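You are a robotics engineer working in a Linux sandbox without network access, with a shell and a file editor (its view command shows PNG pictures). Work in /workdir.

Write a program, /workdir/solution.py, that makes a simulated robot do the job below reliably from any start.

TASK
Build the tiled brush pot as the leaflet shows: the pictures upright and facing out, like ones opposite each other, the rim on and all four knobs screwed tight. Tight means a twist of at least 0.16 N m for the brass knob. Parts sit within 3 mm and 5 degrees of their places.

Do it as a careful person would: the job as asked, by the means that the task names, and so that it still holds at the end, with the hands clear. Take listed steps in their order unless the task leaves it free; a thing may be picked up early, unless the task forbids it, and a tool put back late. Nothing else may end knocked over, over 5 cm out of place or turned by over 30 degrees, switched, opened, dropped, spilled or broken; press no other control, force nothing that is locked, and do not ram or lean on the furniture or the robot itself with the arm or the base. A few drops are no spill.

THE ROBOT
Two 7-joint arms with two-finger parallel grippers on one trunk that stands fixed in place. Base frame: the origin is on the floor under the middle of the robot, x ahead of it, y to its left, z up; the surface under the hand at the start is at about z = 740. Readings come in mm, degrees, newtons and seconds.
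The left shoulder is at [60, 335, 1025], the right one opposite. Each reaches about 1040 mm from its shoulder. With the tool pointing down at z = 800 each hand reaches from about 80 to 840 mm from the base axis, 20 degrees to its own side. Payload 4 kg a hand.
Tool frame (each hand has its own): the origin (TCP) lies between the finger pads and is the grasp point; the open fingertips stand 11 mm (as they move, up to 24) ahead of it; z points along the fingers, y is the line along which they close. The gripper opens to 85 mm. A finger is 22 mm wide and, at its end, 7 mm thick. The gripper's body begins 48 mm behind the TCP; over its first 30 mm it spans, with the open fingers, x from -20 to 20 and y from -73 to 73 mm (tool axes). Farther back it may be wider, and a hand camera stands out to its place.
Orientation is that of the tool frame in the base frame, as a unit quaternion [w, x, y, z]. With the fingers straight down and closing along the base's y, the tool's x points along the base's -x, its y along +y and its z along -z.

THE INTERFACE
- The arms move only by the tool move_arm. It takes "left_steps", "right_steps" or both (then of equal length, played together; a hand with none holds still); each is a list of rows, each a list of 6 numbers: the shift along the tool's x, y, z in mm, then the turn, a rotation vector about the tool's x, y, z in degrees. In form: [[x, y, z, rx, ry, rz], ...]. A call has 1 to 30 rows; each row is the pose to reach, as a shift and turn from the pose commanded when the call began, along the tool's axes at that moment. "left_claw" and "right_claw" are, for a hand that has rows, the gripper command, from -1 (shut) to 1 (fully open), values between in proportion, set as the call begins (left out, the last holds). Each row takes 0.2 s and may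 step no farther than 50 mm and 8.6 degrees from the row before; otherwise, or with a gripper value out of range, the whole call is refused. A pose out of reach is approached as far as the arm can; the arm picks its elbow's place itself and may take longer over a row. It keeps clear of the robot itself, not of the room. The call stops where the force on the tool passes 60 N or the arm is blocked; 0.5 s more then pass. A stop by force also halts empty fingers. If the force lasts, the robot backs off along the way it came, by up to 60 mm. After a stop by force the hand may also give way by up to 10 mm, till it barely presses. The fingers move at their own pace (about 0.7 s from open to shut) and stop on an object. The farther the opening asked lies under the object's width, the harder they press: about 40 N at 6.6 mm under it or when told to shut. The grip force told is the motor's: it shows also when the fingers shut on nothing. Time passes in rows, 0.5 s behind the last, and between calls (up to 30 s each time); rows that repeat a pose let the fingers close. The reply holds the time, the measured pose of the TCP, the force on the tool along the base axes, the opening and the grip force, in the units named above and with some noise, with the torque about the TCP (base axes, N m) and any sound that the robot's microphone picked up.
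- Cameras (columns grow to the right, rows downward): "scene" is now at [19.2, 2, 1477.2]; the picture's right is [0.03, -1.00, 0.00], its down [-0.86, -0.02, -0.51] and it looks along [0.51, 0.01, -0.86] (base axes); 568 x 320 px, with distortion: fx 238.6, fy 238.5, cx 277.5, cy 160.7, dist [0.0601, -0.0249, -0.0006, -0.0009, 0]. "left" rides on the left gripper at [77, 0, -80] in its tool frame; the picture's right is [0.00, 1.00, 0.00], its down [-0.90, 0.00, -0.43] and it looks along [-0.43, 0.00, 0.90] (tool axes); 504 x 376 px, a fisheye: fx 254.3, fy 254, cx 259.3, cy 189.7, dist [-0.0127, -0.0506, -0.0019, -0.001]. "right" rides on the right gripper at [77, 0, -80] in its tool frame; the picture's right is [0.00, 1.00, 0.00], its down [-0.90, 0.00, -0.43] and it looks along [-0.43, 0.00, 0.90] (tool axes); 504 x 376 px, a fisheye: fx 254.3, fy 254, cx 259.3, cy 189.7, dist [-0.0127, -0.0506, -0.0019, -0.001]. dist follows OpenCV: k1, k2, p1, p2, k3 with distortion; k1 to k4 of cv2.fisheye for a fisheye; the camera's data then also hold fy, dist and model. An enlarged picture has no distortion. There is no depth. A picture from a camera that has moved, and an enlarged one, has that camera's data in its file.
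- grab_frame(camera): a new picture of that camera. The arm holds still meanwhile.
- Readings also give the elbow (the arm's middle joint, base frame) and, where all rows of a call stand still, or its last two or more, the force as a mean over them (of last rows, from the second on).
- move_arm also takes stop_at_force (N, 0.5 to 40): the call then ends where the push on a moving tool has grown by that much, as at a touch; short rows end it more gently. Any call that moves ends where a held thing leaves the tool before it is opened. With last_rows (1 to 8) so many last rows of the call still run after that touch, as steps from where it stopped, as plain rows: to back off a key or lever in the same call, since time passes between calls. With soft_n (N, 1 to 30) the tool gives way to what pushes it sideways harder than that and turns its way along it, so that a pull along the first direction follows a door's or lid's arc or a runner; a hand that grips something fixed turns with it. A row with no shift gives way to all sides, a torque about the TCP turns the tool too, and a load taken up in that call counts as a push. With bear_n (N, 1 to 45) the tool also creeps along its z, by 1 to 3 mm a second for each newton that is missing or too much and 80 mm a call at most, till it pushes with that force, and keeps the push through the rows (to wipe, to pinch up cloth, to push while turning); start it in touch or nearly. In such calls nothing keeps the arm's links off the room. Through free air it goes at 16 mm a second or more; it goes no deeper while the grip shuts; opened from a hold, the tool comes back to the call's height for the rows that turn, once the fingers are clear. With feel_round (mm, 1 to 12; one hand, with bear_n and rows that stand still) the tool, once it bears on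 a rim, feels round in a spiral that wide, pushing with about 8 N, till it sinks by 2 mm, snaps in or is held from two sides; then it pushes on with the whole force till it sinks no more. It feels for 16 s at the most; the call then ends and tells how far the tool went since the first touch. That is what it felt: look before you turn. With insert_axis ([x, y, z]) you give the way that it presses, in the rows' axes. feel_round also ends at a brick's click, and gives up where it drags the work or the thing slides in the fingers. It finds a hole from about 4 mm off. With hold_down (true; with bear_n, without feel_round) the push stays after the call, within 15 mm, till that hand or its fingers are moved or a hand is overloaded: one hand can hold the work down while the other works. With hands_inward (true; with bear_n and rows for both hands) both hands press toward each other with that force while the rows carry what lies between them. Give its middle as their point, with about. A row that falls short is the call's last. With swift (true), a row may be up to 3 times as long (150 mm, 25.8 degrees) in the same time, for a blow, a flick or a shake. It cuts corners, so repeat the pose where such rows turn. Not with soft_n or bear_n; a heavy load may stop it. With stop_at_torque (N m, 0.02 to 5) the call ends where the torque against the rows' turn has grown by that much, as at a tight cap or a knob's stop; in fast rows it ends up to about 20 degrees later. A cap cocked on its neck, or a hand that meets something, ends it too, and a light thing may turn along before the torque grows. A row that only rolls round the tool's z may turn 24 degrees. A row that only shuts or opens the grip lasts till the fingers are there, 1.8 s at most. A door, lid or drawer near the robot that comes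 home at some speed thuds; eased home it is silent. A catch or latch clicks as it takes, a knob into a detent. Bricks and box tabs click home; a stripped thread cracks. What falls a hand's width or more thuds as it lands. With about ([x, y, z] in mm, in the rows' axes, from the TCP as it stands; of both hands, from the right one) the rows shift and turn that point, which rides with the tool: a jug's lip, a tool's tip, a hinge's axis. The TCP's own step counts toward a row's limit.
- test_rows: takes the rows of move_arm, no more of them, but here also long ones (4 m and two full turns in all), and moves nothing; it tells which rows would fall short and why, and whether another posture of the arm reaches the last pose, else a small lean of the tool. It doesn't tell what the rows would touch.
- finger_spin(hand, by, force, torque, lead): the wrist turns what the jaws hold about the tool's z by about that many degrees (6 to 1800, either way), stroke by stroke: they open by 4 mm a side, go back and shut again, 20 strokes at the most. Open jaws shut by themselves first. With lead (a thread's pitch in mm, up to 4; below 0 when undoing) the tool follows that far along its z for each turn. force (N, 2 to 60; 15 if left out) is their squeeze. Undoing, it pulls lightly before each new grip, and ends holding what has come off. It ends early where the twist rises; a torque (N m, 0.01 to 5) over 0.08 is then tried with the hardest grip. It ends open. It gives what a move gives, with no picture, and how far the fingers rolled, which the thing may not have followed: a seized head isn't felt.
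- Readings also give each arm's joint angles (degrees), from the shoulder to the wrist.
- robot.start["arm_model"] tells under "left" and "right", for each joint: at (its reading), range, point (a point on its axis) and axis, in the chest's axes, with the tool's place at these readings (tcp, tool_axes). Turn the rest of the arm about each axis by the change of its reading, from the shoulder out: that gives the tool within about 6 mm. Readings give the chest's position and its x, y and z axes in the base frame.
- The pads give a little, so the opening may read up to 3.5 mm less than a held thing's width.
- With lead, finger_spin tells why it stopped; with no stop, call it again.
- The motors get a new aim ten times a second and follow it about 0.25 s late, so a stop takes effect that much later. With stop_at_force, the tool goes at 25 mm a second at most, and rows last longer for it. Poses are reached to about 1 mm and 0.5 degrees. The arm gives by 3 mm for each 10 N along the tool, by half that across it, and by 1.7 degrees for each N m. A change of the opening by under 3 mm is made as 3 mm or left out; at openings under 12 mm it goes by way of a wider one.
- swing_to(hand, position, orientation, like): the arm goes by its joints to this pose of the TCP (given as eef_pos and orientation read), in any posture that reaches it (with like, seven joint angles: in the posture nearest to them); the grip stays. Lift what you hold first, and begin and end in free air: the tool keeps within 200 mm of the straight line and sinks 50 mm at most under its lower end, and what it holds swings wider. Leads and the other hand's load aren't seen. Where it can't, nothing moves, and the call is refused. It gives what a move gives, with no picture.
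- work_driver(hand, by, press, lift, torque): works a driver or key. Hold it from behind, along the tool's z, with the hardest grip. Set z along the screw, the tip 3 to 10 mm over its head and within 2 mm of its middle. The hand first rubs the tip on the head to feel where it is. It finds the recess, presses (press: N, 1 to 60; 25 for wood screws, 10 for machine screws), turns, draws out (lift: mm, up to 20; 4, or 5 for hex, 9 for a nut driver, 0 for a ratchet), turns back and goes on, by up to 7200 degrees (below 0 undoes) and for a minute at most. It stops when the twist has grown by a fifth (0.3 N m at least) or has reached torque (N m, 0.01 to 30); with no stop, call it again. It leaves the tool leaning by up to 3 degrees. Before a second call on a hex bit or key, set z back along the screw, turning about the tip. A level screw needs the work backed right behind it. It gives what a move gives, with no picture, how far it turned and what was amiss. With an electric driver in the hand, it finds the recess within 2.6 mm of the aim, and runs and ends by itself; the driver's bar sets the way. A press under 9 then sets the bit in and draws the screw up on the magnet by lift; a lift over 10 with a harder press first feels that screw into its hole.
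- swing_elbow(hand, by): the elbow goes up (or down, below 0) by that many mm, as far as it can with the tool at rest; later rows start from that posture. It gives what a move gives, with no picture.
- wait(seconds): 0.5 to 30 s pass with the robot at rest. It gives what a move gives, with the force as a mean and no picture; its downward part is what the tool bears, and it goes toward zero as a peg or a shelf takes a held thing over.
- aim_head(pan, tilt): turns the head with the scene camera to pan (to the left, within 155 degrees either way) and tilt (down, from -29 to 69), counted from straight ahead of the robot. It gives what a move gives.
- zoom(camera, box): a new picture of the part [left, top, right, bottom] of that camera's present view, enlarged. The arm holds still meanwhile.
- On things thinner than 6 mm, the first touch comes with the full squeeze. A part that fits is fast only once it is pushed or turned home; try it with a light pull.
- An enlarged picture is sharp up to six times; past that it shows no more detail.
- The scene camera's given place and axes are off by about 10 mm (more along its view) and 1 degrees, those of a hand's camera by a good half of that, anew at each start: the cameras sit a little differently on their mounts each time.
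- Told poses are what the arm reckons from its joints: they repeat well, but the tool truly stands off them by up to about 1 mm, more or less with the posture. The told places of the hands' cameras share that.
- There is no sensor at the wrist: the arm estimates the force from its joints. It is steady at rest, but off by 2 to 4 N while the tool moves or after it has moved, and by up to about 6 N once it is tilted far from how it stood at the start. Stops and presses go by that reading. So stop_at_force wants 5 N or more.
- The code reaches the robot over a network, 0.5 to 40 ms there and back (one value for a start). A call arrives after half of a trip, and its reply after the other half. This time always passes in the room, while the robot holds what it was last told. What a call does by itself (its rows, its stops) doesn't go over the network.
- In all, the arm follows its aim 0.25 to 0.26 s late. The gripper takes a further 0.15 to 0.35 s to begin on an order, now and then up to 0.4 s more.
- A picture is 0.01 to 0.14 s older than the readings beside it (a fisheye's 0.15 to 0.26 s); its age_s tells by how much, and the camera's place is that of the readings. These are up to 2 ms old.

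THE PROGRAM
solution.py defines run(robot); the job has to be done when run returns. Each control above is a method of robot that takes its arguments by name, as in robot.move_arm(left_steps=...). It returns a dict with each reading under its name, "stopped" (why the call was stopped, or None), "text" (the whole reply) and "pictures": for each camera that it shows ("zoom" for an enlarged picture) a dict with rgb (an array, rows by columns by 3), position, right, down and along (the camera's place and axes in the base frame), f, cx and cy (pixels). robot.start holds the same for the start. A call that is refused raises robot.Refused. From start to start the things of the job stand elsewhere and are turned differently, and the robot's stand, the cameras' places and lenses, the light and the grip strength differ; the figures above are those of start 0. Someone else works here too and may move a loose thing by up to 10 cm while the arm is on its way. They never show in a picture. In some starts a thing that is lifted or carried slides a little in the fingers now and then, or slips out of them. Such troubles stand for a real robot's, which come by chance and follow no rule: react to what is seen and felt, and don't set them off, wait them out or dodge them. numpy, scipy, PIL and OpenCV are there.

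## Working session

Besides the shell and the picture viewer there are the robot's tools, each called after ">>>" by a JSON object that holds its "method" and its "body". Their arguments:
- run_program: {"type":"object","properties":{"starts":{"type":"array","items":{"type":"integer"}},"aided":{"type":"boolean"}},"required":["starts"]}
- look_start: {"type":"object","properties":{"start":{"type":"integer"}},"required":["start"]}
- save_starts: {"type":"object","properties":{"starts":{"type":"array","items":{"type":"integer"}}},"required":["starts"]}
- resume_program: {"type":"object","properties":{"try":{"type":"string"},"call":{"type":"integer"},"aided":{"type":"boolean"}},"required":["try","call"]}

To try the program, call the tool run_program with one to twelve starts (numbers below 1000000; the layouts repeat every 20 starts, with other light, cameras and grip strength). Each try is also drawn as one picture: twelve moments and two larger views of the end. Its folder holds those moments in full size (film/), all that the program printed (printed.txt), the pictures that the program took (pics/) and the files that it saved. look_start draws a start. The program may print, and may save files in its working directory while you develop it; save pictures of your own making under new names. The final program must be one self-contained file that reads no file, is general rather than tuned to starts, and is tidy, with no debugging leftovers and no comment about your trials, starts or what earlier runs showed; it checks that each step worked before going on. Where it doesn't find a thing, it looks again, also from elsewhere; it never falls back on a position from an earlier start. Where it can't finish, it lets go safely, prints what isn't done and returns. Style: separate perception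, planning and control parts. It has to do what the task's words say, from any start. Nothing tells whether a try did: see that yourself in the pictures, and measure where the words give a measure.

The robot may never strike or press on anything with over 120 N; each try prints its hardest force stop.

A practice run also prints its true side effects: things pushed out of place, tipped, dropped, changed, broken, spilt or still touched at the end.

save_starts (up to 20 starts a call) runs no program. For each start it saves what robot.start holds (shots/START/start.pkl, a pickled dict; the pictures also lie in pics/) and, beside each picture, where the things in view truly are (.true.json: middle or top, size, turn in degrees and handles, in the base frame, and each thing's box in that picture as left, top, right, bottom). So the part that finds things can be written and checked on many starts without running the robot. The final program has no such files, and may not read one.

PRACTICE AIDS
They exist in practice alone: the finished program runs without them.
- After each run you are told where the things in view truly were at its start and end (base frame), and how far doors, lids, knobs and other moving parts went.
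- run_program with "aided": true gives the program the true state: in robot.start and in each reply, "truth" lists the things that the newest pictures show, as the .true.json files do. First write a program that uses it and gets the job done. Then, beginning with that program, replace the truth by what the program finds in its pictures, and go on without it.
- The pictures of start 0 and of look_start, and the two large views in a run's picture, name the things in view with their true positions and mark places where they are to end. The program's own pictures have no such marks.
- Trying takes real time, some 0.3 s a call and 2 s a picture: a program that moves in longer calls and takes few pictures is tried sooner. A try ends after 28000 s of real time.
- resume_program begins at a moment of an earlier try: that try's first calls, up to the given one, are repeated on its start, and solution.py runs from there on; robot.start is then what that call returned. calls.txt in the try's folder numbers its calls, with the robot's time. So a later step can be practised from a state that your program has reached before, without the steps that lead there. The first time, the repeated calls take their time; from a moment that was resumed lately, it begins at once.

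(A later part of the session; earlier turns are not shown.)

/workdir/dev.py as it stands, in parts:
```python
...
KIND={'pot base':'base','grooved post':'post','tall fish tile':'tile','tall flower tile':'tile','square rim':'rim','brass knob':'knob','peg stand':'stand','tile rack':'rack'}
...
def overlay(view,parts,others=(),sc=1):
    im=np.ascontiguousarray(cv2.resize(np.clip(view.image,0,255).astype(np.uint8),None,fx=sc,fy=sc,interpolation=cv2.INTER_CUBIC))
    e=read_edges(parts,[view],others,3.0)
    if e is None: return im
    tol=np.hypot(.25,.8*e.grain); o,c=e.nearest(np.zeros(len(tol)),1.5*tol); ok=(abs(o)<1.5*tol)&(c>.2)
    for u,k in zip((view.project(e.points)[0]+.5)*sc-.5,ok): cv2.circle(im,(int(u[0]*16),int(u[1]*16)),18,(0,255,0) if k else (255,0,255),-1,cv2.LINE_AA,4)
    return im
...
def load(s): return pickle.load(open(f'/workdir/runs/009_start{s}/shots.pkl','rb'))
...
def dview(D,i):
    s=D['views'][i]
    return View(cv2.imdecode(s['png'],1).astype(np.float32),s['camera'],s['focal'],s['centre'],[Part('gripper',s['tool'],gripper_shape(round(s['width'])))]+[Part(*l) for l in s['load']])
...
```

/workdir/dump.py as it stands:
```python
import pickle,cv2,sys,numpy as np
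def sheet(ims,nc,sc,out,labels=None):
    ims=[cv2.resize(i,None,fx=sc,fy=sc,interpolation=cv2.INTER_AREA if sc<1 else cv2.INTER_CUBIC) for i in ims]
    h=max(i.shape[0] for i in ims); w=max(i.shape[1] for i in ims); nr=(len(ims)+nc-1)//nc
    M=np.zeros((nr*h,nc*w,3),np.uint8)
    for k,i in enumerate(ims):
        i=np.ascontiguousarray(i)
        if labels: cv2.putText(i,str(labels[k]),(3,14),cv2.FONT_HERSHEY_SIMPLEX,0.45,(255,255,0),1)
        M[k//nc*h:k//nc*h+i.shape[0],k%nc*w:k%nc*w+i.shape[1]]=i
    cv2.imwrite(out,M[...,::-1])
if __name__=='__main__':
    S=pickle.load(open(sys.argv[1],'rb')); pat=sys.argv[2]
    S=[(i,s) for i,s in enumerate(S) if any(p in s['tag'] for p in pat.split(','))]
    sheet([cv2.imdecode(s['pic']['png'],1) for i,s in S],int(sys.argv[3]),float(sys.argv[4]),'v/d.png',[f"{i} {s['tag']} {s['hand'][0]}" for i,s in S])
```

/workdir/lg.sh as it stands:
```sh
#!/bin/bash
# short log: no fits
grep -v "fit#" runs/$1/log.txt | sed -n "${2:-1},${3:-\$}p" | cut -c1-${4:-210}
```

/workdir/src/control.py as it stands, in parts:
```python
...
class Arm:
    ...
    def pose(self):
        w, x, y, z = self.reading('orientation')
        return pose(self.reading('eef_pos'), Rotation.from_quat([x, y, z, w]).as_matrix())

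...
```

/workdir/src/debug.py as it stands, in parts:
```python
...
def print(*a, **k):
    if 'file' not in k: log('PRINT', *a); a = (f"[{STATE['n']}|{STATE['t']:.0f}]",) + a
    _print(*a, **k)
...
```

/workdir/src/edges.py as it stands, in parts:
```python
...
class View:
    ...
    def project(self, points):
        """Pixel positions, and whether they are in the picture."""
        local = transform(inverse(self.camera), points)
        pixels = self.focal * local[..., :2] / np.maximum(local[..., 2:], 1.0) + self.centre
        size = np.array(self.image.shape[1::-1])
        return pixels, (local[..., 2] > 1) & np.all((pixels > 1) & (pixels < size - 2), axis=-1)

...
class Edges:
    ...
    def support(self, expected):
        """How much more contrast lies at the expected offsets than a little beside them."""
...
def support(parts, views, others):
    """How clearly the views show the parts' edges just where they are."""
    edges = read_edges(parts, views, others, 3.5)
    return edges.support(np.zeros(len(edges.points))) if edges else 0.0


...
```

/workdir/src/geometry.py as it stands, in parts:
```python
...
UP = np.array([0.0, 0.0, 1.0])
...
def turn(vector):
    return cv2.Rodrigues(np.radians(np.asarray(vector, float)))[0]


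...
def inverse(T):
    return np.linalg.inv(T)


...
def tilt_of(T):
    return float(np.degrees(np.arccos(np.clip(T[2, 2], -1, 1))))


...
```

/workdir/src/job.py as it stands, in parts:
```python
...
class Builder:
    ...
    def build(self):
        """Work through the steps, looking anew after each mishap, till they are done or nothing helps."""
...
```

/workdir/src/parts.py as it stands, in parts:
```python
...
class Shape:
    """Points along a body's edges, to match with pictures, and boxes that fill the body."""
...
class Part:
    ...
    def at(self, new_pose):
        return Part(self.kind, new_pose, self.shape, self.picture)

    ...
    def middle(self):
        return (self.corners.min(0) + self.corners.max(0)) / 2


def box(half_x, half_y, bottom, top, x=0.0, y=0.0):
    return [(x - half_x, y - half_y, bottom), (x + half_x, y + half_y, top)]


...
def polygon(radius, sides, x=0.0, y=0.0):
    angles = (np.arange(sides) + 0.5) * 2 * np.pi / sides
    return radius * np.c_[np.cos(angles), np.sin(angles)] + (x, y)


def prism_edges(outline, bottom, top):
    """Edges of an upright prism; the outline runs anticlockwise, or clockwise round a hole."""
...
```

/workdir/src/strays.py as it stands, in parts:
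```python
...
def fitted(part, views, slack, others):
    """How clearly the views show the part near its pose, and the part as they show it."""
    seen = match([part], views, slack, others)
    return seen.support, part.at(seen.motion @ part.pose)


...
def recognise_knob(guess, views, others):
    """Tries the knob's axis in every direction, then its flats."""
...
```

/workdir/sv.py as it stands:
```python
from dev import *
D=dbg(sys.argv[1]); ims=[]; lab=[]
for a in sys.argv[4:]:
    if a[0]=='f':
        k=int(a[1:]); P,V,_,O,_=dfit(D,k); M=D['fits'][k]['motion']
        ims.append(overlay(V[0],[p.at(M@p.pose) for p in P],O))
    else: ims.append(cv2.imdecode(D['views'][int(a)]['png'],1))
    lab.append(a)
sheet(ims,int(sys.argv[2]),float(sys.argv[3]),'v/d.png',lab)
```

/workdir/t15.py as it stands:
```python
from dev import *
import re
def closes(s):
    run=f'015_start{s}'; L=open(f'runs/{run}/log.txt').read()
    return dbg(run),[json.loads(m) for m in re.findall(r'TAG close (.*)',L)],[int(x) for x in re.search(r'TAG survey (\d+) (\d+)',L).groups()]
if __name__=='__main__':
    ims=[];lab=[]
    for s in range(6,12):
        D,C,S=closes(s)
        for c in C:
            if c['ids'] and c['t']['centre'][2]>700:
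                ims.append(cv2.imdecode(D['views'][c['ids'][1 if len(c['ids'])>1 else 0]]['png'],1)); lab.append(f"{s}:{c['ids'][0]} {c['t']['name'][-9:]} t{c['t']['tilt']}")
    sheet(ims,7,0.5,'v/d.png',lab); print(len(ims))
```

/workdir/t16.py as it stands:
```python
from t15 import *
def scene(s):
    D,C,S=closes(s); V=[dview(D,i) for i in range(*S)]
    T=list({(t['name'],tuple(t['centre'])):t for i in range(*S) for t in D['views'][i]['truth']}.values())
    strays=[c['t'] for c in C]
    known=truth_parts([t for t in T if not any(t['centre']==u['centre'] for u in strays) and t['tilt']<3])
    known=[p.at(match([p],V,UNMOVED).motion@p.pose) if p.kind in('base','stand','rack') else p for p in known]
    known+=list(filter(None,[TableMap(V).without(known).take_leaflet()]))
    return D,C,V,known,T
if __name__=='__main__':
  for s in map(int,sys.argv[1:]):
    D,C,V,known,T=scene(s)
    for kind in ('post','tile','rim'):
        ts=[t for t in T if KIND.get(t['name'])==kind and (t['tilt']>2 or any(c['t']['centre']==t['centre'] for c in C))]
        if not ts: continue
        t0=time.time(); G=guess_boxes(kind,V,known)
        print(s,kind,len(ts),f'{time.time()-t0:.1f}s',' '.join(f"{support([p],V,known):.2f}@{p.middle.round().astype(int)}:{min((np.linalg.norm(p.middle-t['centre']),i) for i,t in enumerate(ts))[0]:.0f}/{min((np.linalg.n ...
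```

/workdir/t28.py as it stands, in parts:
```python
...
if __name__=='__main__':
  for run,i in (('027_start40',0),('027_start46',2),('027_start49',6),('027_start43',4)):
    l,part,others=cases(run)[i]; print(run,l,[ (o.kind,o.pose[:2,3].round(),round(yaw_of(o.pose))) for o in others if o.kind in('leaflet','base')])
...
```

View /workdir/v/d.png

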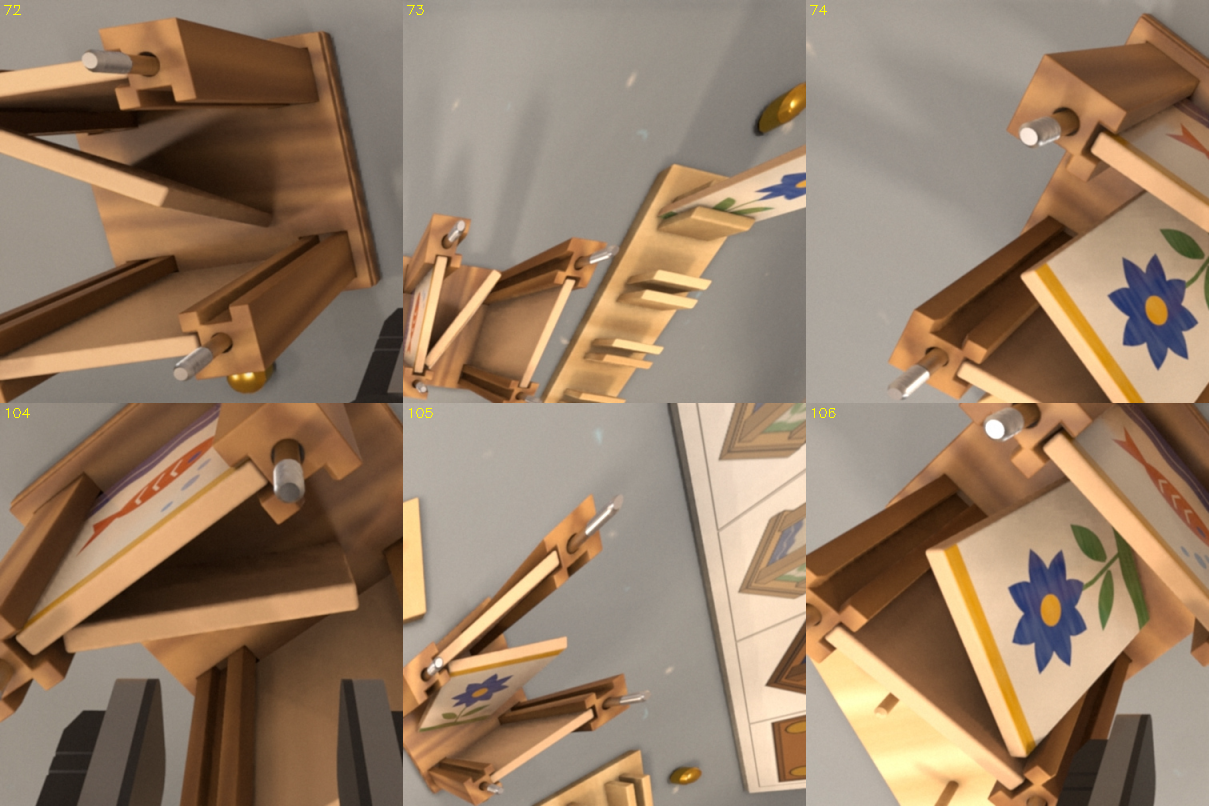

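```bash
cd /workdir && sed -i "s/('027_start49',6)/('027_start49',7)/" t28.py && python t28.py 2>&1 | sed -n 9,12p; for r in 027_start49 024_start22 024_start37 024_start33 024_start21; do echo == $r; ./lg.sh $r | grep -B7 "left the tool" | grep -v "^--\|mount\|< pick" | cut -c1-130; done; python sv.py 027_start49 3 0.8 188 189 190
```

```text
027_start49 [736|1159] REC knob None [ 804.9 -435.9  749.8] tilt 46 [188, 189, 190] | truth ('brass kn [('leaflet', array([ 726., -192.]), -10), ('base', array([ 523., -100.]), 18)]
44 grasps 0.05513334274291992
(reach, free incl part, free) {(True, np.False_, np.False_): 21, (False, np.False_, np.False_): 23}
0 0.23299932479858398
== 027_start49
[584|911]       move_a r 1 {} [ 619.9 -471.8  806.8] F [-0.3  0.8  0.2] w 35.3 g 0.0 j [-12  49   4  76  -4  54 -75] Mz 0.11  | kn
[585|913]       move_a r 10 {'stop_at_force': 8.0} [ 618.5 -471.6  766.6] F [-1.4  1.   0.3] w 35.3 g 0.0 j [-12  52   4  77  -5  
[586|915]       move_a r 1 {'right_claw': -1.0} [ 618.6 -471.6  766.7] F [-1.3  1.1  0.4] w 22.1 g 35.0 j [-12  52   4  77  -5  50
[587|916]       move_a r 5 {} [ 618.7 -471.5  786.5] F [-1.   2.1 -1.1] w 22.1 g 36.0 j [-11  51   4  76  -4  52 -75] Mz -0.3  | k
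[589|918]       move_a r 5 {} [ 618.8 -470.5  933.8] F [-0.7  1.1  1.5] w 0.0 g 27.0 j [-11  41   6  66  -4  72 -75] Mz 0.02 STOP 
[589|918]    ! move_arm ['stopped in row 5 (right hand): the held thing left the tool; the commanded pose is now the measured one'
== 024_start22
[691|1488]       move_a r 9 {'stop_at_force': 8.0} [ 650.9 -176.1  766.4] F [-1.5 -1.   1.7] w 38.4 g 0.0 j [17 56  6 68 -6 55 35]
[692|1490]       move_a r 1 {'right_claw': -1.0} [ 650.9 -176.1  766.7] F [-1.5 -0.8  2. ] w 21.2 g 27.0 j [17 56  6 68 -6 55 35] 
[693|1491]       move_a r 5 {} [ 651.5 -176.5  786.1] F [-1.2 -0.7  1. ] w 21.2 g 27.0 j [17 55  6 67 -6 57 35] Mz -0.02  | knob [
[695|1493]       move_a r 5 {} [ 651.2 -176.7  948.8] F [-2.1 -1.1  0.5] w 21.2 g 27.0 j [17 45  7 55 -5 79 34] Mz -0.01  | knob [
[696|1494]       move_a r 11 {} [585.7 -99.5 947.9] F [-1.2 -1.6  1.7] w 0.0 g 19.0 j [26 40  4 66 -3 73 34] Mz -0.08 STOP 
[696|1494]    ! move_arm ['heard: thud', 'stopped in row 4 (right hand): the held thing left the tool; the commanded pose is now t
== 024_start37
[500|950]       move_a r 1 {} [ 353.6 -117.   805.7] F [-0.5  1.   3.4] w 38.3 g 0.0 j [ 32  30  -5 120   7  30  -5] Mz 0.08  | kn
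[501|953]       move_a r 9 {'stop_at_force': 8.0} [ 353.5 -117.5  766.5] F [1.2 0.  2.2] w 38.3 g 0.0 j [ 34  35  -3 122   8  22  
[502|954]       move_a r 1 {'right_claw': -1.0} [ 353.4 -116.5  766.5] F [0.5 0.1 2.3] w 21.3 g 37.0 j [ 34  35  -3 122   8  22  -
[503|955]       move_a r 5 {} [ 353.  -116.9  787. ] F [ 0.5 -0.3 -0.5] w 21.3 g 36.0 j [ 33  32  -4 121   7  25  -6] Mz 0.04  | k
[505|957]       move_a r 5 {} [ 353.2 -117.1  946.9] F [0.4 0.9 1. ] w 0.0 g 30.0 j [ 30  14  -8 109   3  55  -2] Mz 0.09 STOP 
[505|957]    ! move_arm ['heard: thud', 'stopped in row 5 (right hand): the held thing left the tool; the commanded pose is now th
== 024_start33
[111|178]       move_a l 1 {} [585.8 183.9 882.8] F [-1.3  0.4  1.3] w 46.1 g 0.0 j [ 29  41  24  79 -17  62  -4] Mz 0.12  
[112|180]       move_a l 9 {'stop_at_force': 8.0} [585.7 184.6 845.7] F [0.9 0.5 0.8] w 46.1 g 0.0 j [ 28  44  23  82 -19  57  -3]
[113|182]       move_a l 1 {'left_claw': -1.0} [585.8 184.6 845.7] F [0.9 0.4 0.8] w 24.0 g 34.0 j [ 28  44  23  82 -19  57  -3] M
[114|184]       move_a l 6 {} [585.4 184.  881.2] F [ 0.3 -0.3  0.5] w 24.0 g 34.0 j [ 28  41  23  80 -17  62  -4] Mz -0.05  | pos
[116|186]       move_a l 5 {} [585.7 184.1 996.7] F [-0.4  0.   0. ] w 0.0 g 28.0 j [ 29  35  26  68 -15  79  -6] Mz 0.03 STOP 
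[116|186]    ! move_arm ['stopped in row 4 (left hand): the held thing left the tool; the commanded pose is now the measured one']
[173|279]       move_a l 9 {'stop_at_force': 8.0} [524.  181.5 845.7] F [0.1 1.1 0.8] w 46.1 g 0.0 j [23 36  9 95 -7 48 76] Mz 0.2
[174|280]       move_a l 1 {'left_claw': -1.0} [524.3 181.6 846.1] F [1.1 0.2 1. ] w 24.0 g 35.0 j [23 36  9 95 -7 48 76] Mz 0.01 
[175|282]       move_a l 6 {} [524.3 181.7 880.9] F [1.1 0.6 0.6] w 24.0 g 35.0 j [23 33  9 93 -6 53 76] Mz -0.15  | post [ -0.3  
[177|284]       move_a l 5 {} [ 523.8  182.1 1020.2] F [-1.1  0.2  0.6] w 24.0 g 34.0 j [24 25 10 78 -4 75 74] Mz -0.05  | post [ 
[178|285]       move_a l 5 {} [ 542.5   32.7 1018.8] F [-0.4  0.8  0.5] w 0.0 g 25.0 j [36 36  9 59 -5 84 54] Mz 0.18 STOP 
[178|285]    ! move_arm ['heard: thud', 'stopped in row 5 (left hand): the held thing left the tool; the commanded pose is now the
== 024_start21
[86|142]       move_a r 1 {} [ 589.2 -147.4  928.7] F [-0.1  0.4  0. ] w 46.1 g 0.0 j [ 38  42  37  72 -25  73 -71] Mz -0.12  
[87|145]       move_a r 13 {} [328.4  21.  929.8] F [ 0.5  1.  -1.1] w 46.4 g 0.0 j [ 63  24  16  98  -8  58 -29] Mz -0.18  
[88|147]       move_a r 5 {} [329.3  21.3 897.6] F [0.7 0.6 0.8] w 46.1 g 0.0 j [ 63  27  15 100  -9  53 -29] Mz -0.13  
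[90|148]       move_a r 1 {} [330.7  19.8 883.3] F [ 0.9  0.3 -1.4] w 46.1 g 0.0 j [ 62  28  15 101  -9  50 -28] Mz -0.12  
[91|150]       move_a r 9 {'stop_at_force': 8.0} [330.1  20.8 846.5] F [0.7 1.5 0.7] w 46.1 g 0.0 j [ 62  32  14 104 -10  44 -28] 
[92|152]       move_a r 1 {'right_claw': -1.0} [330.   20.9 846.7] F [0.6 1.8 0.6] w 24.0 g 30.0 j [ 62  32  14 104 -10  44 -28] M
[93|153]       move_a r 6 {} [329.8  21.6 881.6] F [ 0.3  0.6 -2.6] w 0.0 g 21.0 j [ 63  28  15 102  -9  50 -29] Mz -0.17 STOP 
[93|153]    ! move_arm ['stopped in row 6 (right hand): the held thing left the tool; the commanded pose is now the measured one']
[148|242]       move_a r 9 {'stop_at_force': 8.0} [330.6  19.3 846.6] F [1.7 0.4 0.6] w 46.1 g 0.0 j [ 57  31   6 104  -4  44  56]
[149|243]       move_a r 1 {'right_claw': -1.0} [330.6  19.3 846.8] F [1.7 0.4 0.8] w 24.0 g 30.0 j [ 57  31   6 104  -4  44  56] 
[150|245]       move_a r 6 {} [330.8  19.8 881.8] F [ 0.2  0.7 -1.1] w 24.0 g 30.0 j [ 57  28   6 101  -4  49  55] Mz -0.25  | pos
[152|247]       move_a r 4 {} [ 330.4   20.5 1004.8] F [-0.2  1.2 -1.7] w 24.0 g 30.0 j [58 20  8 89 -2 70 54] Mz -0.1  | post [ -
[153|248]       move_a r 15 {} [ 423.5  -20.8 1005.4] F [-0.5  1.3  0.5] w 0.0 g 19.0 j [51 25 16 82 -7 73 33] Mz -0.25 STOP 
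[153|248]    ! move_arm ['heard: thud', 'stopped in row 6 (right hand): the held thing left the tool; the commanded pose is now th
```

View /workdir/v/d.png

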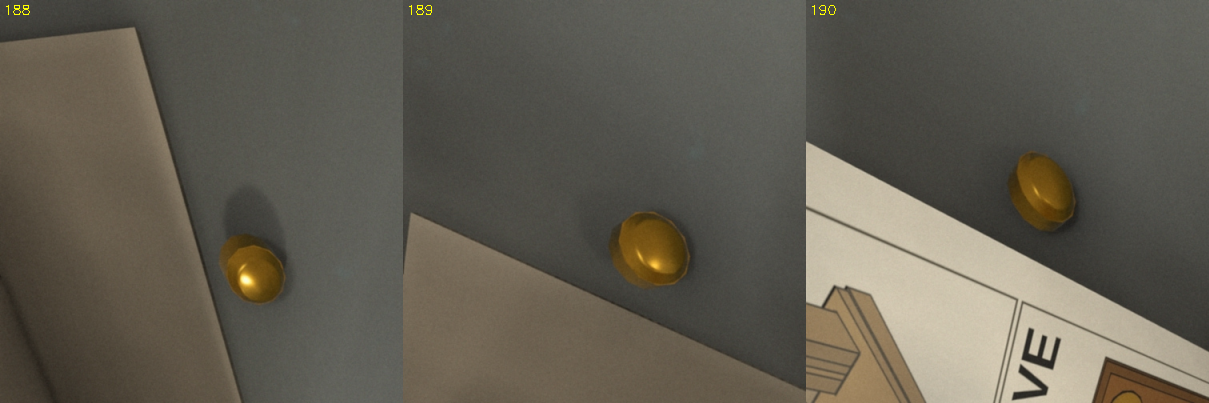

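```bash
cd /workdir && grep -h "tilt" runs/*/printed.txt | grep -v Looking | awk '{print}' | sed 's/\[[^]]*|[^]]*\] //' | sort | cut -c1-100; ls -d runs/01[5-9]* runs/02[0-3]* | tr '\n' ' '; cat t23.py
```

```text
[{'name': 'pot base', 'centre': [451.0, 31.0, 809.0], 'size': [130.0, 130.0, 139.0], 'yaw': 167.0, '
[{'name': 'pot base', 'centre': [451.0, 31.0, 809.0], 'size': [130.0, 130.0, 139.0], 'yaw': 167.0, '
[{'name': 'pot base', 'centre': [451.0, 31.0, 809.0], 'size': [130.0, 130.0, 139.0], 'yaw': 167.0, '
[{'name': 'pot base', 'centre': [452.0, 31.0, 809.0], 'size': [130.0, 130.0, 139.0], 'yaw': 167.0, '
[{'name': 'pot base', 'centre': [453.0, 32.0, 809.0], 'size': [130.0, 130.0, 139.0], 'yaw': 166.0, '
[{'name': 'pot base', 'centre': [530.0, -121.0, 809.0], 'size': [130.0, 130.0, 139.0], 'yaw': 20.0, 
brass knob [-148.0, -805.0, 10.0] tilt 88 yaw 94.0
brass knob [-26.0, -174.0, 56.0] tilt 88 yaw 136.0
brass knob [420.0, -9.0, 750.0] tilt 178 yaw -95.0
brass knob [435.0, -359.0, 750.0] tilt 88 yaw -75.0
brass knob [443.0, -88.0, 750.0] tilt 126 yaw 100.0
brass knob [470.0, -270.0, 761.0] tilt 0 yaw 50.0
brass knob [480.0, -139.0, 750.0] tilt 180 yaw -2.0
brass knob [515.0, -191.0, 762.0] tilt 158 yaw 96.0
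brass knob [555.0, -308.0, 750.0] tilt 158 yaw -83.0
brass knob [573.0, -173.0, 751.0] tilt 47 yaw 65.0
brass knob [594.0, -312.0, 749.0] tilt 180 yaw 141.0
brass knob [632.0, -191.0, 750.0] tilt 89 yaw 92.0
brass knob [634.0, -204.0, 762.0] tilt 126 yaw -87.0
brass knob [699.0, -27.0, 751.0] tilt 68 yaw 82.0
brass knob [728.0, -12.0, 750.0] tilt 158 yaw 122.0
brass knob [783.0, -393.0, 749.0] tilt 0 yaw -36.0
brass knob [976.0, 207.0, 10.0] tilt 158 yaw -24.0
grooved post [420.0, -55.0, 755.0] tilt 90 yaw -39.0
grooved post [460.0, 243.0, 764.0] tilt 90 yaw 158.0
grooved post [469.0, 87.0, 769.0] tilt 90 yaw -30.0
grooved post [472.0, 56.0, 759.0] tilt 97 yaw -85.0
grooved post [485.0, 114.0, 792.0] tilt 0 yaw -104.0
grooved post [495.0, -63.0, 809.0] tilt 0 yaw -64.0
grooved post [531.0, -24.0, 752.0] tilt 90 yaw 1.0
grooved post [560.0, 144.0, 764.0] tilt 90 yaw -150.0
grooved post [565.0, 64.0, 792.0] tilt 0 yaw 169.0
grooved post [601.0, 71.0, 752.0] tilt 90 yaw 151.0
grooved post [670.0, 117.0, 760.0] tilt 96 yaw -3.0
grooved post [727.0, 31.0, 752.0] tilt 90 yaw -12.0
head pan, tilt: [-4.7, 56.9] dict_keys(['stopped', 'text', 't', 'left_eef_pos', 'left_orientation', 
head pan, tilt: [1.5, 59.3]
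square rim [498.0, 203.0, 752.0] tilt 4 yaw -16.0
tall fish tile [357.0, -352.0, 743.0] tilt 90 yaw -98.0
tall fish tile [397.0, -80.0, 753.0] tilt 89 yaw -167.0
tall fish tile [415.0, -205.0, 763.0] tilt 113 yaw -91.0
tall fish tile [472.0, -101.0, 743.0] tilt 90 yaw -13.0
tall fish tile [610.0, -141.0, 785.0] tilt 27 yaw -32.0
tall flower tile [501.0, -94.0, 755.0] tilt 77 yaw -108.0
tall flower tile [532.0, -101.0, 757.0] tilt 80 yaw 29.0
tall flower tile [540.0, -19.0, 792.0] tilt 112 yaw -101.0
tall flower tile [555.0, -186.0, 752.0] tilt 87 yaw -37.0
tall flower tile [569.0, -136.0, 773.0] tilt 90 yaw 49.0
tall flower tile [605.0, -199.0, 743.0] tilt 90 yaw -157.0
tall flower tile [622.0, -214.0, 819.0] tilt 37 yaw -91.0
tall flower tile [660.0, -32.0, 777.0] tilt 90 yaw 104.0
{'stopped': None, 'text': 'every row is in reach', 'every row is in reach': '', 'truth': [{'name': '
{'stopped': None, 'text': 'left hand would fall short: row 2, 3 (row 2: joint 7 at its end (1 is at 
{'stopped': None, 'text': 'right hand would fall short: row 1, 2 (row 1: joint 6, 7 at its end (1 is
{'stopped': None, 'text': 'right hand would fall short: row 1, 2 (row 1: the arm would meet the othe
{'stopped': None, 'text': 'right hand would fall short: row 2, 3 (row 2: joint 4 at its end (1 is at
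runs/015_start10 runs/015_start11 runs/015_start6 runs/015_start7 runs/015_start8 runs/015_start9 runs/016_start20 runs/016_start21 runs/016_start22 runs/016_start23 runs/016_start24 runs/016_start25 runs/016_start32 runs/016_start33 runs/016_start34 runs/016_start35 runs/016_start36 runs/016_start37 runs/017_start36 runs/018_start36 runs/019_start36 runs/020_start35 runs/021_start35 runs/022_start0 runs/023_start0 from t16 import *
for s,i0 in ((7,61),(7,64),(9,56)):
    D,C,V,known,T=scene(s); c=[c for c in C if c['ids'] and c['ids'][0]==i0][0]; t=c['t']; print(s,t)
    S=[Sketch(v) for v in V]; E=unexplained_edges(S,known)
    print(len(E),[(i,e.round().tolist()) for i,e in enumerate(E) if np.linalg.norm(e.mean(0)[:2]-t['centre'][:2])<25])
    p=Part('post',upright(*t['centre'][:2],t['foot_top_z'][0],t['yaw']),plain_shape(12,12,105,4.))
    print('support',fitted(p,V,ANY_POSE,known)[0],'px',[round(float(np.linalg.norm(np.diff(v.project(transform(p.pose,[(0,0,0),(0,0,105)]))[0],axis=0)))) for v in V if v.project(p.middle[None])[1][0]])
```

```bash
cd /workdir && cat t16.py t18.py
```

```text
from t15 import *
def scene(s):
    D,C,S=closes(s); V=[dview(D,i) for i in range(*S)]
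    T=list({(t['name'],tuple(t['centre'])):t for i in range(*S) for t in D['views'][i]['truth']}.values())
    strays=[c['t'] for c in C]
    known=truth_parts([t for t in T if not any(t['centre']==u['centre'] for u in strays) and t['tilt']<3])
    known=[p.at(match([p],V,UNMOVED).motion@p.pose) if p.kind in('base','stand','rack') else p for p in known]
    known+=list(filter(None,[TableMap(V).without(known).take_leaflet()]))
    return D,C,V,known,T
if __name__=='__main__':
  for s in map(int,sys.argv[1:]):
    D,C,V,known,T=scene(s)
    for kind in ('post','tile','rim'):
        ts=[t for t in T if KIND.get(t['name'])==kind and (t['tilt']>2 or any(c['t']['centre']==t['centre'] for c in C))]
        if not ts: continue
        t0=time.time(); G=guess_boxes(kind,V,known)
        print(s,kind,len(ts),f'{time.time()-t0:.1f}s',' '.join(f"{support([p],V,known):.2f}@{p.middle.round().astype(int)}:{min((np.linalg.norm(p.middle-t['centre']),i) for i,t in enumerate(ts))[0]:.0f}/{min((np.linalg.norm(p.middle-t['centre']),i) for i,t in enumerate(ts))[1]}" for p in G),flush=True)
from t16 import *
out=[]
for s in map(int,sys.argv[1:]):
    D,C,V,known,T=scene(s)
    for kind in ('knob','post','tile','rim'):
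        cs=[c for c in C if KIND[c['t']['name']]==kind and c['ids'] and c['t']['centre'][2]>700]
        if not cs: continue
        t0=time.time(); G=guess_knobs(V,known) if kind=='knob' else guess_boxes(kind,V,known)
        ts=[t for t in T if KIND.get(t['name'])==kind]
        print(s,kind,f'{time.time()-t0:.1f}s',[round(min(np.linalg.norm(p.middle-t['centre']) for t in ts)) for p in G],flush=True)
        for c in cs:
            g=[p for p in G if np.linalg.norm(p.middle-c['t']['centre'])<12]
            if not g: print('   not guessed',c['t']); continue
            W=[dview(D,i) for i in c['ids']]; t0=time.time(); g=g[0]
            if kind!='knob': g=fitted(g,W,ANY_POSE,known)[1]
            cl,p=globals()['recognise_'+kind](g,W,known)
            ex=''
            if kind=='post': ex=[round(support([Part('post',q.pose,SHAPES['post ends'])],W,known),2) for q in (p,turned_about_middle(p,180*unit(np.array([1.,1,0]))))]
            if kind=='tile': ex=(p.picture,round(float(yellow_stripe(p,W,known)),2))
            print('  ',c['ids'][0],c['t']['name'],f"s{cl:.2f}",p.middle-c['t']['centre'],f"tilt {tilt_of(p.pose):.1f}/{c['t']['tilt']} yaw {bearing(p.pose[:3,0]):.0f}/{c['t']['yaw']}",ex,f'{time.time()-t0:.1f}s',flush=True)
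            out.append((s,c['ids'],kind,p.pose))
pickle.dump(out,open(f'v/rec{sys.argv[1]}.pkl','wb'))
```

```bash
cd /workdir && cat t15.py | head -20; cat > t29.py <<'E'
from t16 import *
# collect knob cases: views, truth, known
out=[]
for s in range(6,12):
    D,C,V,known,T=scene(s)
    for c in C:
        if KIND[c['t']['name']]=='knob' and c['ids'] and c['t']['centre'][2]>700:
            out.append(dict(s=s,t=c['t'],views=[D['views'][i] for i in c['ids']],known=[(p.kind,p.pose) for p in known]))
pickle.dump(out,open('v/knobs.pkl','wb'))
E
python t29.py; cat > t30.py <<'E'
from dev import *
K=pickle.load(open('v/knobs.pkl','rb')); ims=[]; lab=[]
for c in K:
    W=[dview(c,i) for i in range(len(c['views']))]; known=[Part(*k) for k in c['known']]; t=c['t']; t0=time.time()
    cl,p=recognise_knob(Part('knob',pose(np.array(t['centre'])+(2,-2,-8))),W,known)
    print(c['s'],len(W),t['centre'],f"s{cl:.2f}",p.middle-t['centre'],f"tilt {tilt_of(p.pose):.1f}/{t['tilt']}",f'{time.time()-t0:.1f}s',flush=True)
    for v in W:
        u=v.project(p.middle[None])[0][0].astype(int); r=int(16*v.focal/np.linalg.norm(p.middle-v.eye))+4
        im=np.clip(v.image,0,255).astype(np.uint8); im=cv2.copyMakeBorder(im,200,200,200,200,0)[u[1]+200-r:u[1]+200+r,u[0]+200-r:u[0]+200+r]
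        ims.append(cv2.resize(im,(200,200),interpolation=cv2.INTER_CUBIC)); lab.append(f"{t['tilt']}")
    while len(ims)%3: ims.append(ims[-1]*0); lab.append('')
sheet(ims,9,0.8,'v/d.png',lab)
E
python t30.py
```

```text
from dev import *
import re
def closes(s):
    run=f'015_start{s}'; L=open(f'runs/{run}/log.txt').read()
    return dbg(run),[json.loads(m) for m in re.findall(r'TAG close (.*)',L)],[int(x) for x in re.search(r'TAG survey (\d+) (\d+)',L).groups()]
if __name__=='__main__':
    ims=[];lab=[]
    for s in range(6,12):
        D,C,S=closes(s)
        for c in C:
            if c['ids'] and c['t']['centre'][2]>700:
                ims.append(cv2.imdecode(D['views'][c['ids'][1 if len(c['ids'])>1 else 0]]['png'],1)); lab.append(f"{s}:{c['ids'][0]} {c['t']['name'][-9:]} t{c['t']['tilt']}")
    sheet(ims,7,0.5,'v/d.png',lab); print(len(ims))
6 3 [420.0, -9.0, 750.0] s0.68 [1.72 0.58 1.67] tilt 0.4/178 5.3s
7 3 [594.0, -312.0, 749.0] s0.60 [ 1.16 -0.73  3.12] tilt 0.1/180 5.2s
7 3 [634.0, -204.0, 762.0] s0.02 [-1.29  1.84 -1.37] tilt 74.3/126 4.9s
7 3 [443.0, -88.0, 750.0] s0.41 [ 2.58 -0.05  1.74] tilt 126.3/126 4.9s
8 3 [728.0, -12.0, 750.0] s0.64 [-0.5  -1.79  1.94] tilt 21.9/158 4.7s
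8 3 [480.0, -139.0, 750.0] s0.53 [-0.07 -1.86  1.69] tilt 0.8/180 4.9s
8 3 [632.0, -191.0, 750.0] s0.31 [-0.67 -1.81  1.44] tilt 88.3/89 5.1s
9 3 [470.0, -270.0, 761.0] s0.48 [-1.29  0.3   0.24] tilt 1.4/0 4.0s
9 3 [573.0, -173.0, 751.0] s0.51 [-1.58  0.3   0.56] tilt 47.4/47 5.0s
10 3 [783.0, -393.0, 749.0] s0.49 [ 0.09 -1.31  0.85] tilt 0.9/0 4.8s
10 3 [555.0, -308.0, 750.0] s0.44 [ 0.82 -1.63  1.64] tilt 22.2/158 4.4s
10 3 [515.0, -191.0, 762.0] s0.43 [ 0.46 -1.4   1.54] tilt 21.8/158 4.2s
11 3 [699.0, -27.0, 751.0] s0.54 [-1.21 -0.21  0.7 ] tilt 67.1/68 3.9s
11 3 [435.0, -359.0, 750.0] s0.59 [-1.53 -1.03  0.54] tilt 87.4/88 4.7s
```

View /workdir/v/d.png

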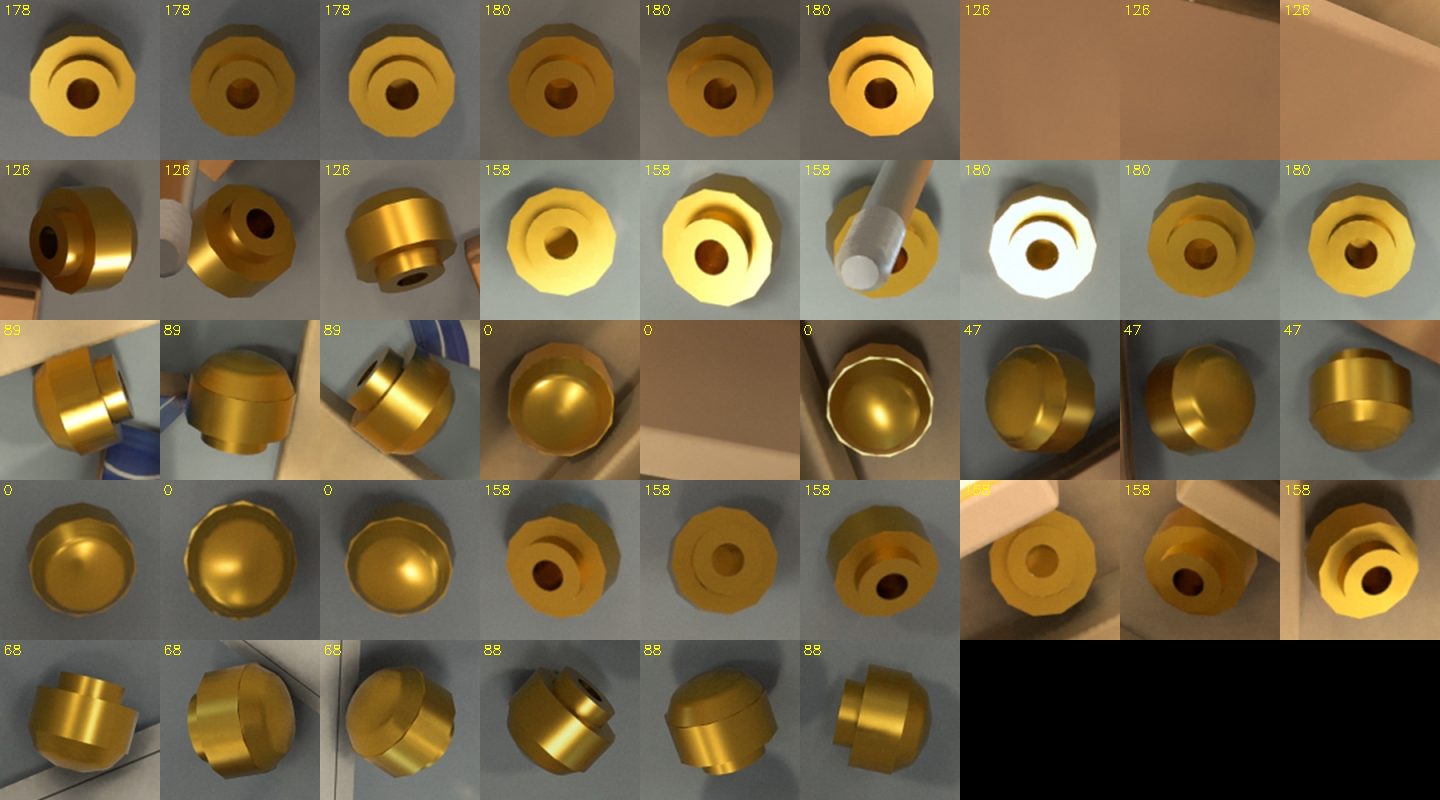

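```bash
cd /workdir && cat > t31.py <<'E'
from dev import *
K=pickle.load(open('v/knobs.pkl','rb')); ims=[]; lab=[]
bore=Shape.build([e for e in prism_edges(polygon(3.1,16)[::-1],0,1) if e[0][2]==0],np.zeros((0,2,3)),0.5)
for c in K:
    W=[dview(c,i) for i in range(len(c['views']))]; known=[Part(*k) for k in c['known']]; t=c['t']; t0=time.time()
    cl,p=recognise_knob(Part('knob',pose(np.array(t['centre'])+(2,-2,-8))),W,known)
    if p.pose[2,2]>0:
        col=pose(UP*8.7); q=p.at(p.pose@col@pose(rotation=turn([180,0,0]))@inverse(col))
    else: q=p
    s0=support([Part('knob',q.pose,bore)],W,known)
    s1,q1=fitted(q,W,(1,1,1,4,4,4),known)
    s2,b=fitted(Part('knob',q1.pose,Shape(bore.points,bore.tangents,bore.faces,bore.sharp,np.array([box(1,1,0.5,1)]))),W,(.5,.5,.5,.1,.1,.1),known)
    print(t['tilt'],f"s{cl:.2f} tilt {tilt_of(p.pose):.0f} | flipped {s1:.2f} tilt {tilt_of(q1.pose):.0f}",q1.middle-t['centre'],f"bore {s0:.2f} {support([Part('knob',q1.pose,bore)],W,known):.2f} {s2:.2f}",flush=True)
    if t['tilt']>150:
      for v in W:
        u=v.project(p.middle[None])[0][0].astype(int); r=int(16*v.focal/np.linalg.norm(p.middle-v.eye))+4
        im=overlay(v,[q1],known,3); im=cv2.copyMakeBorder(im,600,600,600,600,0)[3*u[1]+600-3*r:3*u[1]+600+3*r,3*u[0]+600-3*r:3*u[0]+600+3*r]
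        ims.append(cv2.resize(im,(300,300),interpolation=cv2.INTER_AREA)); lab.append(f"{t['tilt']}")
sheet(ims,6,0.8,'v/d.png',lab)
E
python t31.py
```

```text
178 s0.68 tilt 0 | flipped 0.56 tilt 180 [1.72 0.59 0.56] bore 0.52 0.52 0.53
180 s0.60 tilt 0 | flipped 0.52 tilt 180 [ 1.14 -0.72  1.98] bore 0.46 0.46 0.47
126 s0.02 tilt 74 | flipped 0.02 tilt 109 [-1.39  3.57 -1.67] bore 0.01 -0.01 -0.00
126 s0.41 tilt 126 | flipped 0.40 tilt 126 [2.58 0.01 1.78] bore 0.45 0.45 0.49
158 s0.64 tilt 22 | flipped 0.53 tilt 158 [-0.44 -1.8   1.54] bore 0.42 0.42 0.42
180 s0.53 tilt 1 | flipped 0.45 tilt 179 [-0.07 -1.88  0.56] bore 0.40 0.38 0.41
89 s0.31 tilt 88 | flipped 0.27 tilt 92 [-1.5  -1.75  1.34] bore -0.12 -0.11 0.20
0 s0.48 tilt 1 | flipped 0.28 tilt 179 [-1.19  0.2  -1.38] bore -0.05 -0.07 0.03
47 s0.51 tilt 47 | flipped 0.36 tilt 133 [-1.56  0.3   0.42] bore 0.01 0.01 0.06
0 s0.49 tilt 1 | flipped 0.26 tilt 177 [ 0.15 -1.27 -0.02] bore -0.02 -0.04 0.08
158 s0.44 tilt 22 | flipped 0.37 tilt 158 [ 0.86 -1.66  1.57] bore 0.39 0.38 0.40
158 s0.43 tilt 22 | flipped 0.42 tilt 158 [ 0.52 -1.42  1.52] bore 0.51 0.52 0.52
68 s0.54 tilt 67 | flipped 0.36 tilt 113 [-1.22 -0.3   0.48] bore 0.14 0.10 0.00
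88 s0.59 tilt 87 | flipped 0.43 tilt 93 [-1.86 -1.04  0.56] bore 0.03 0.08 0.32
```

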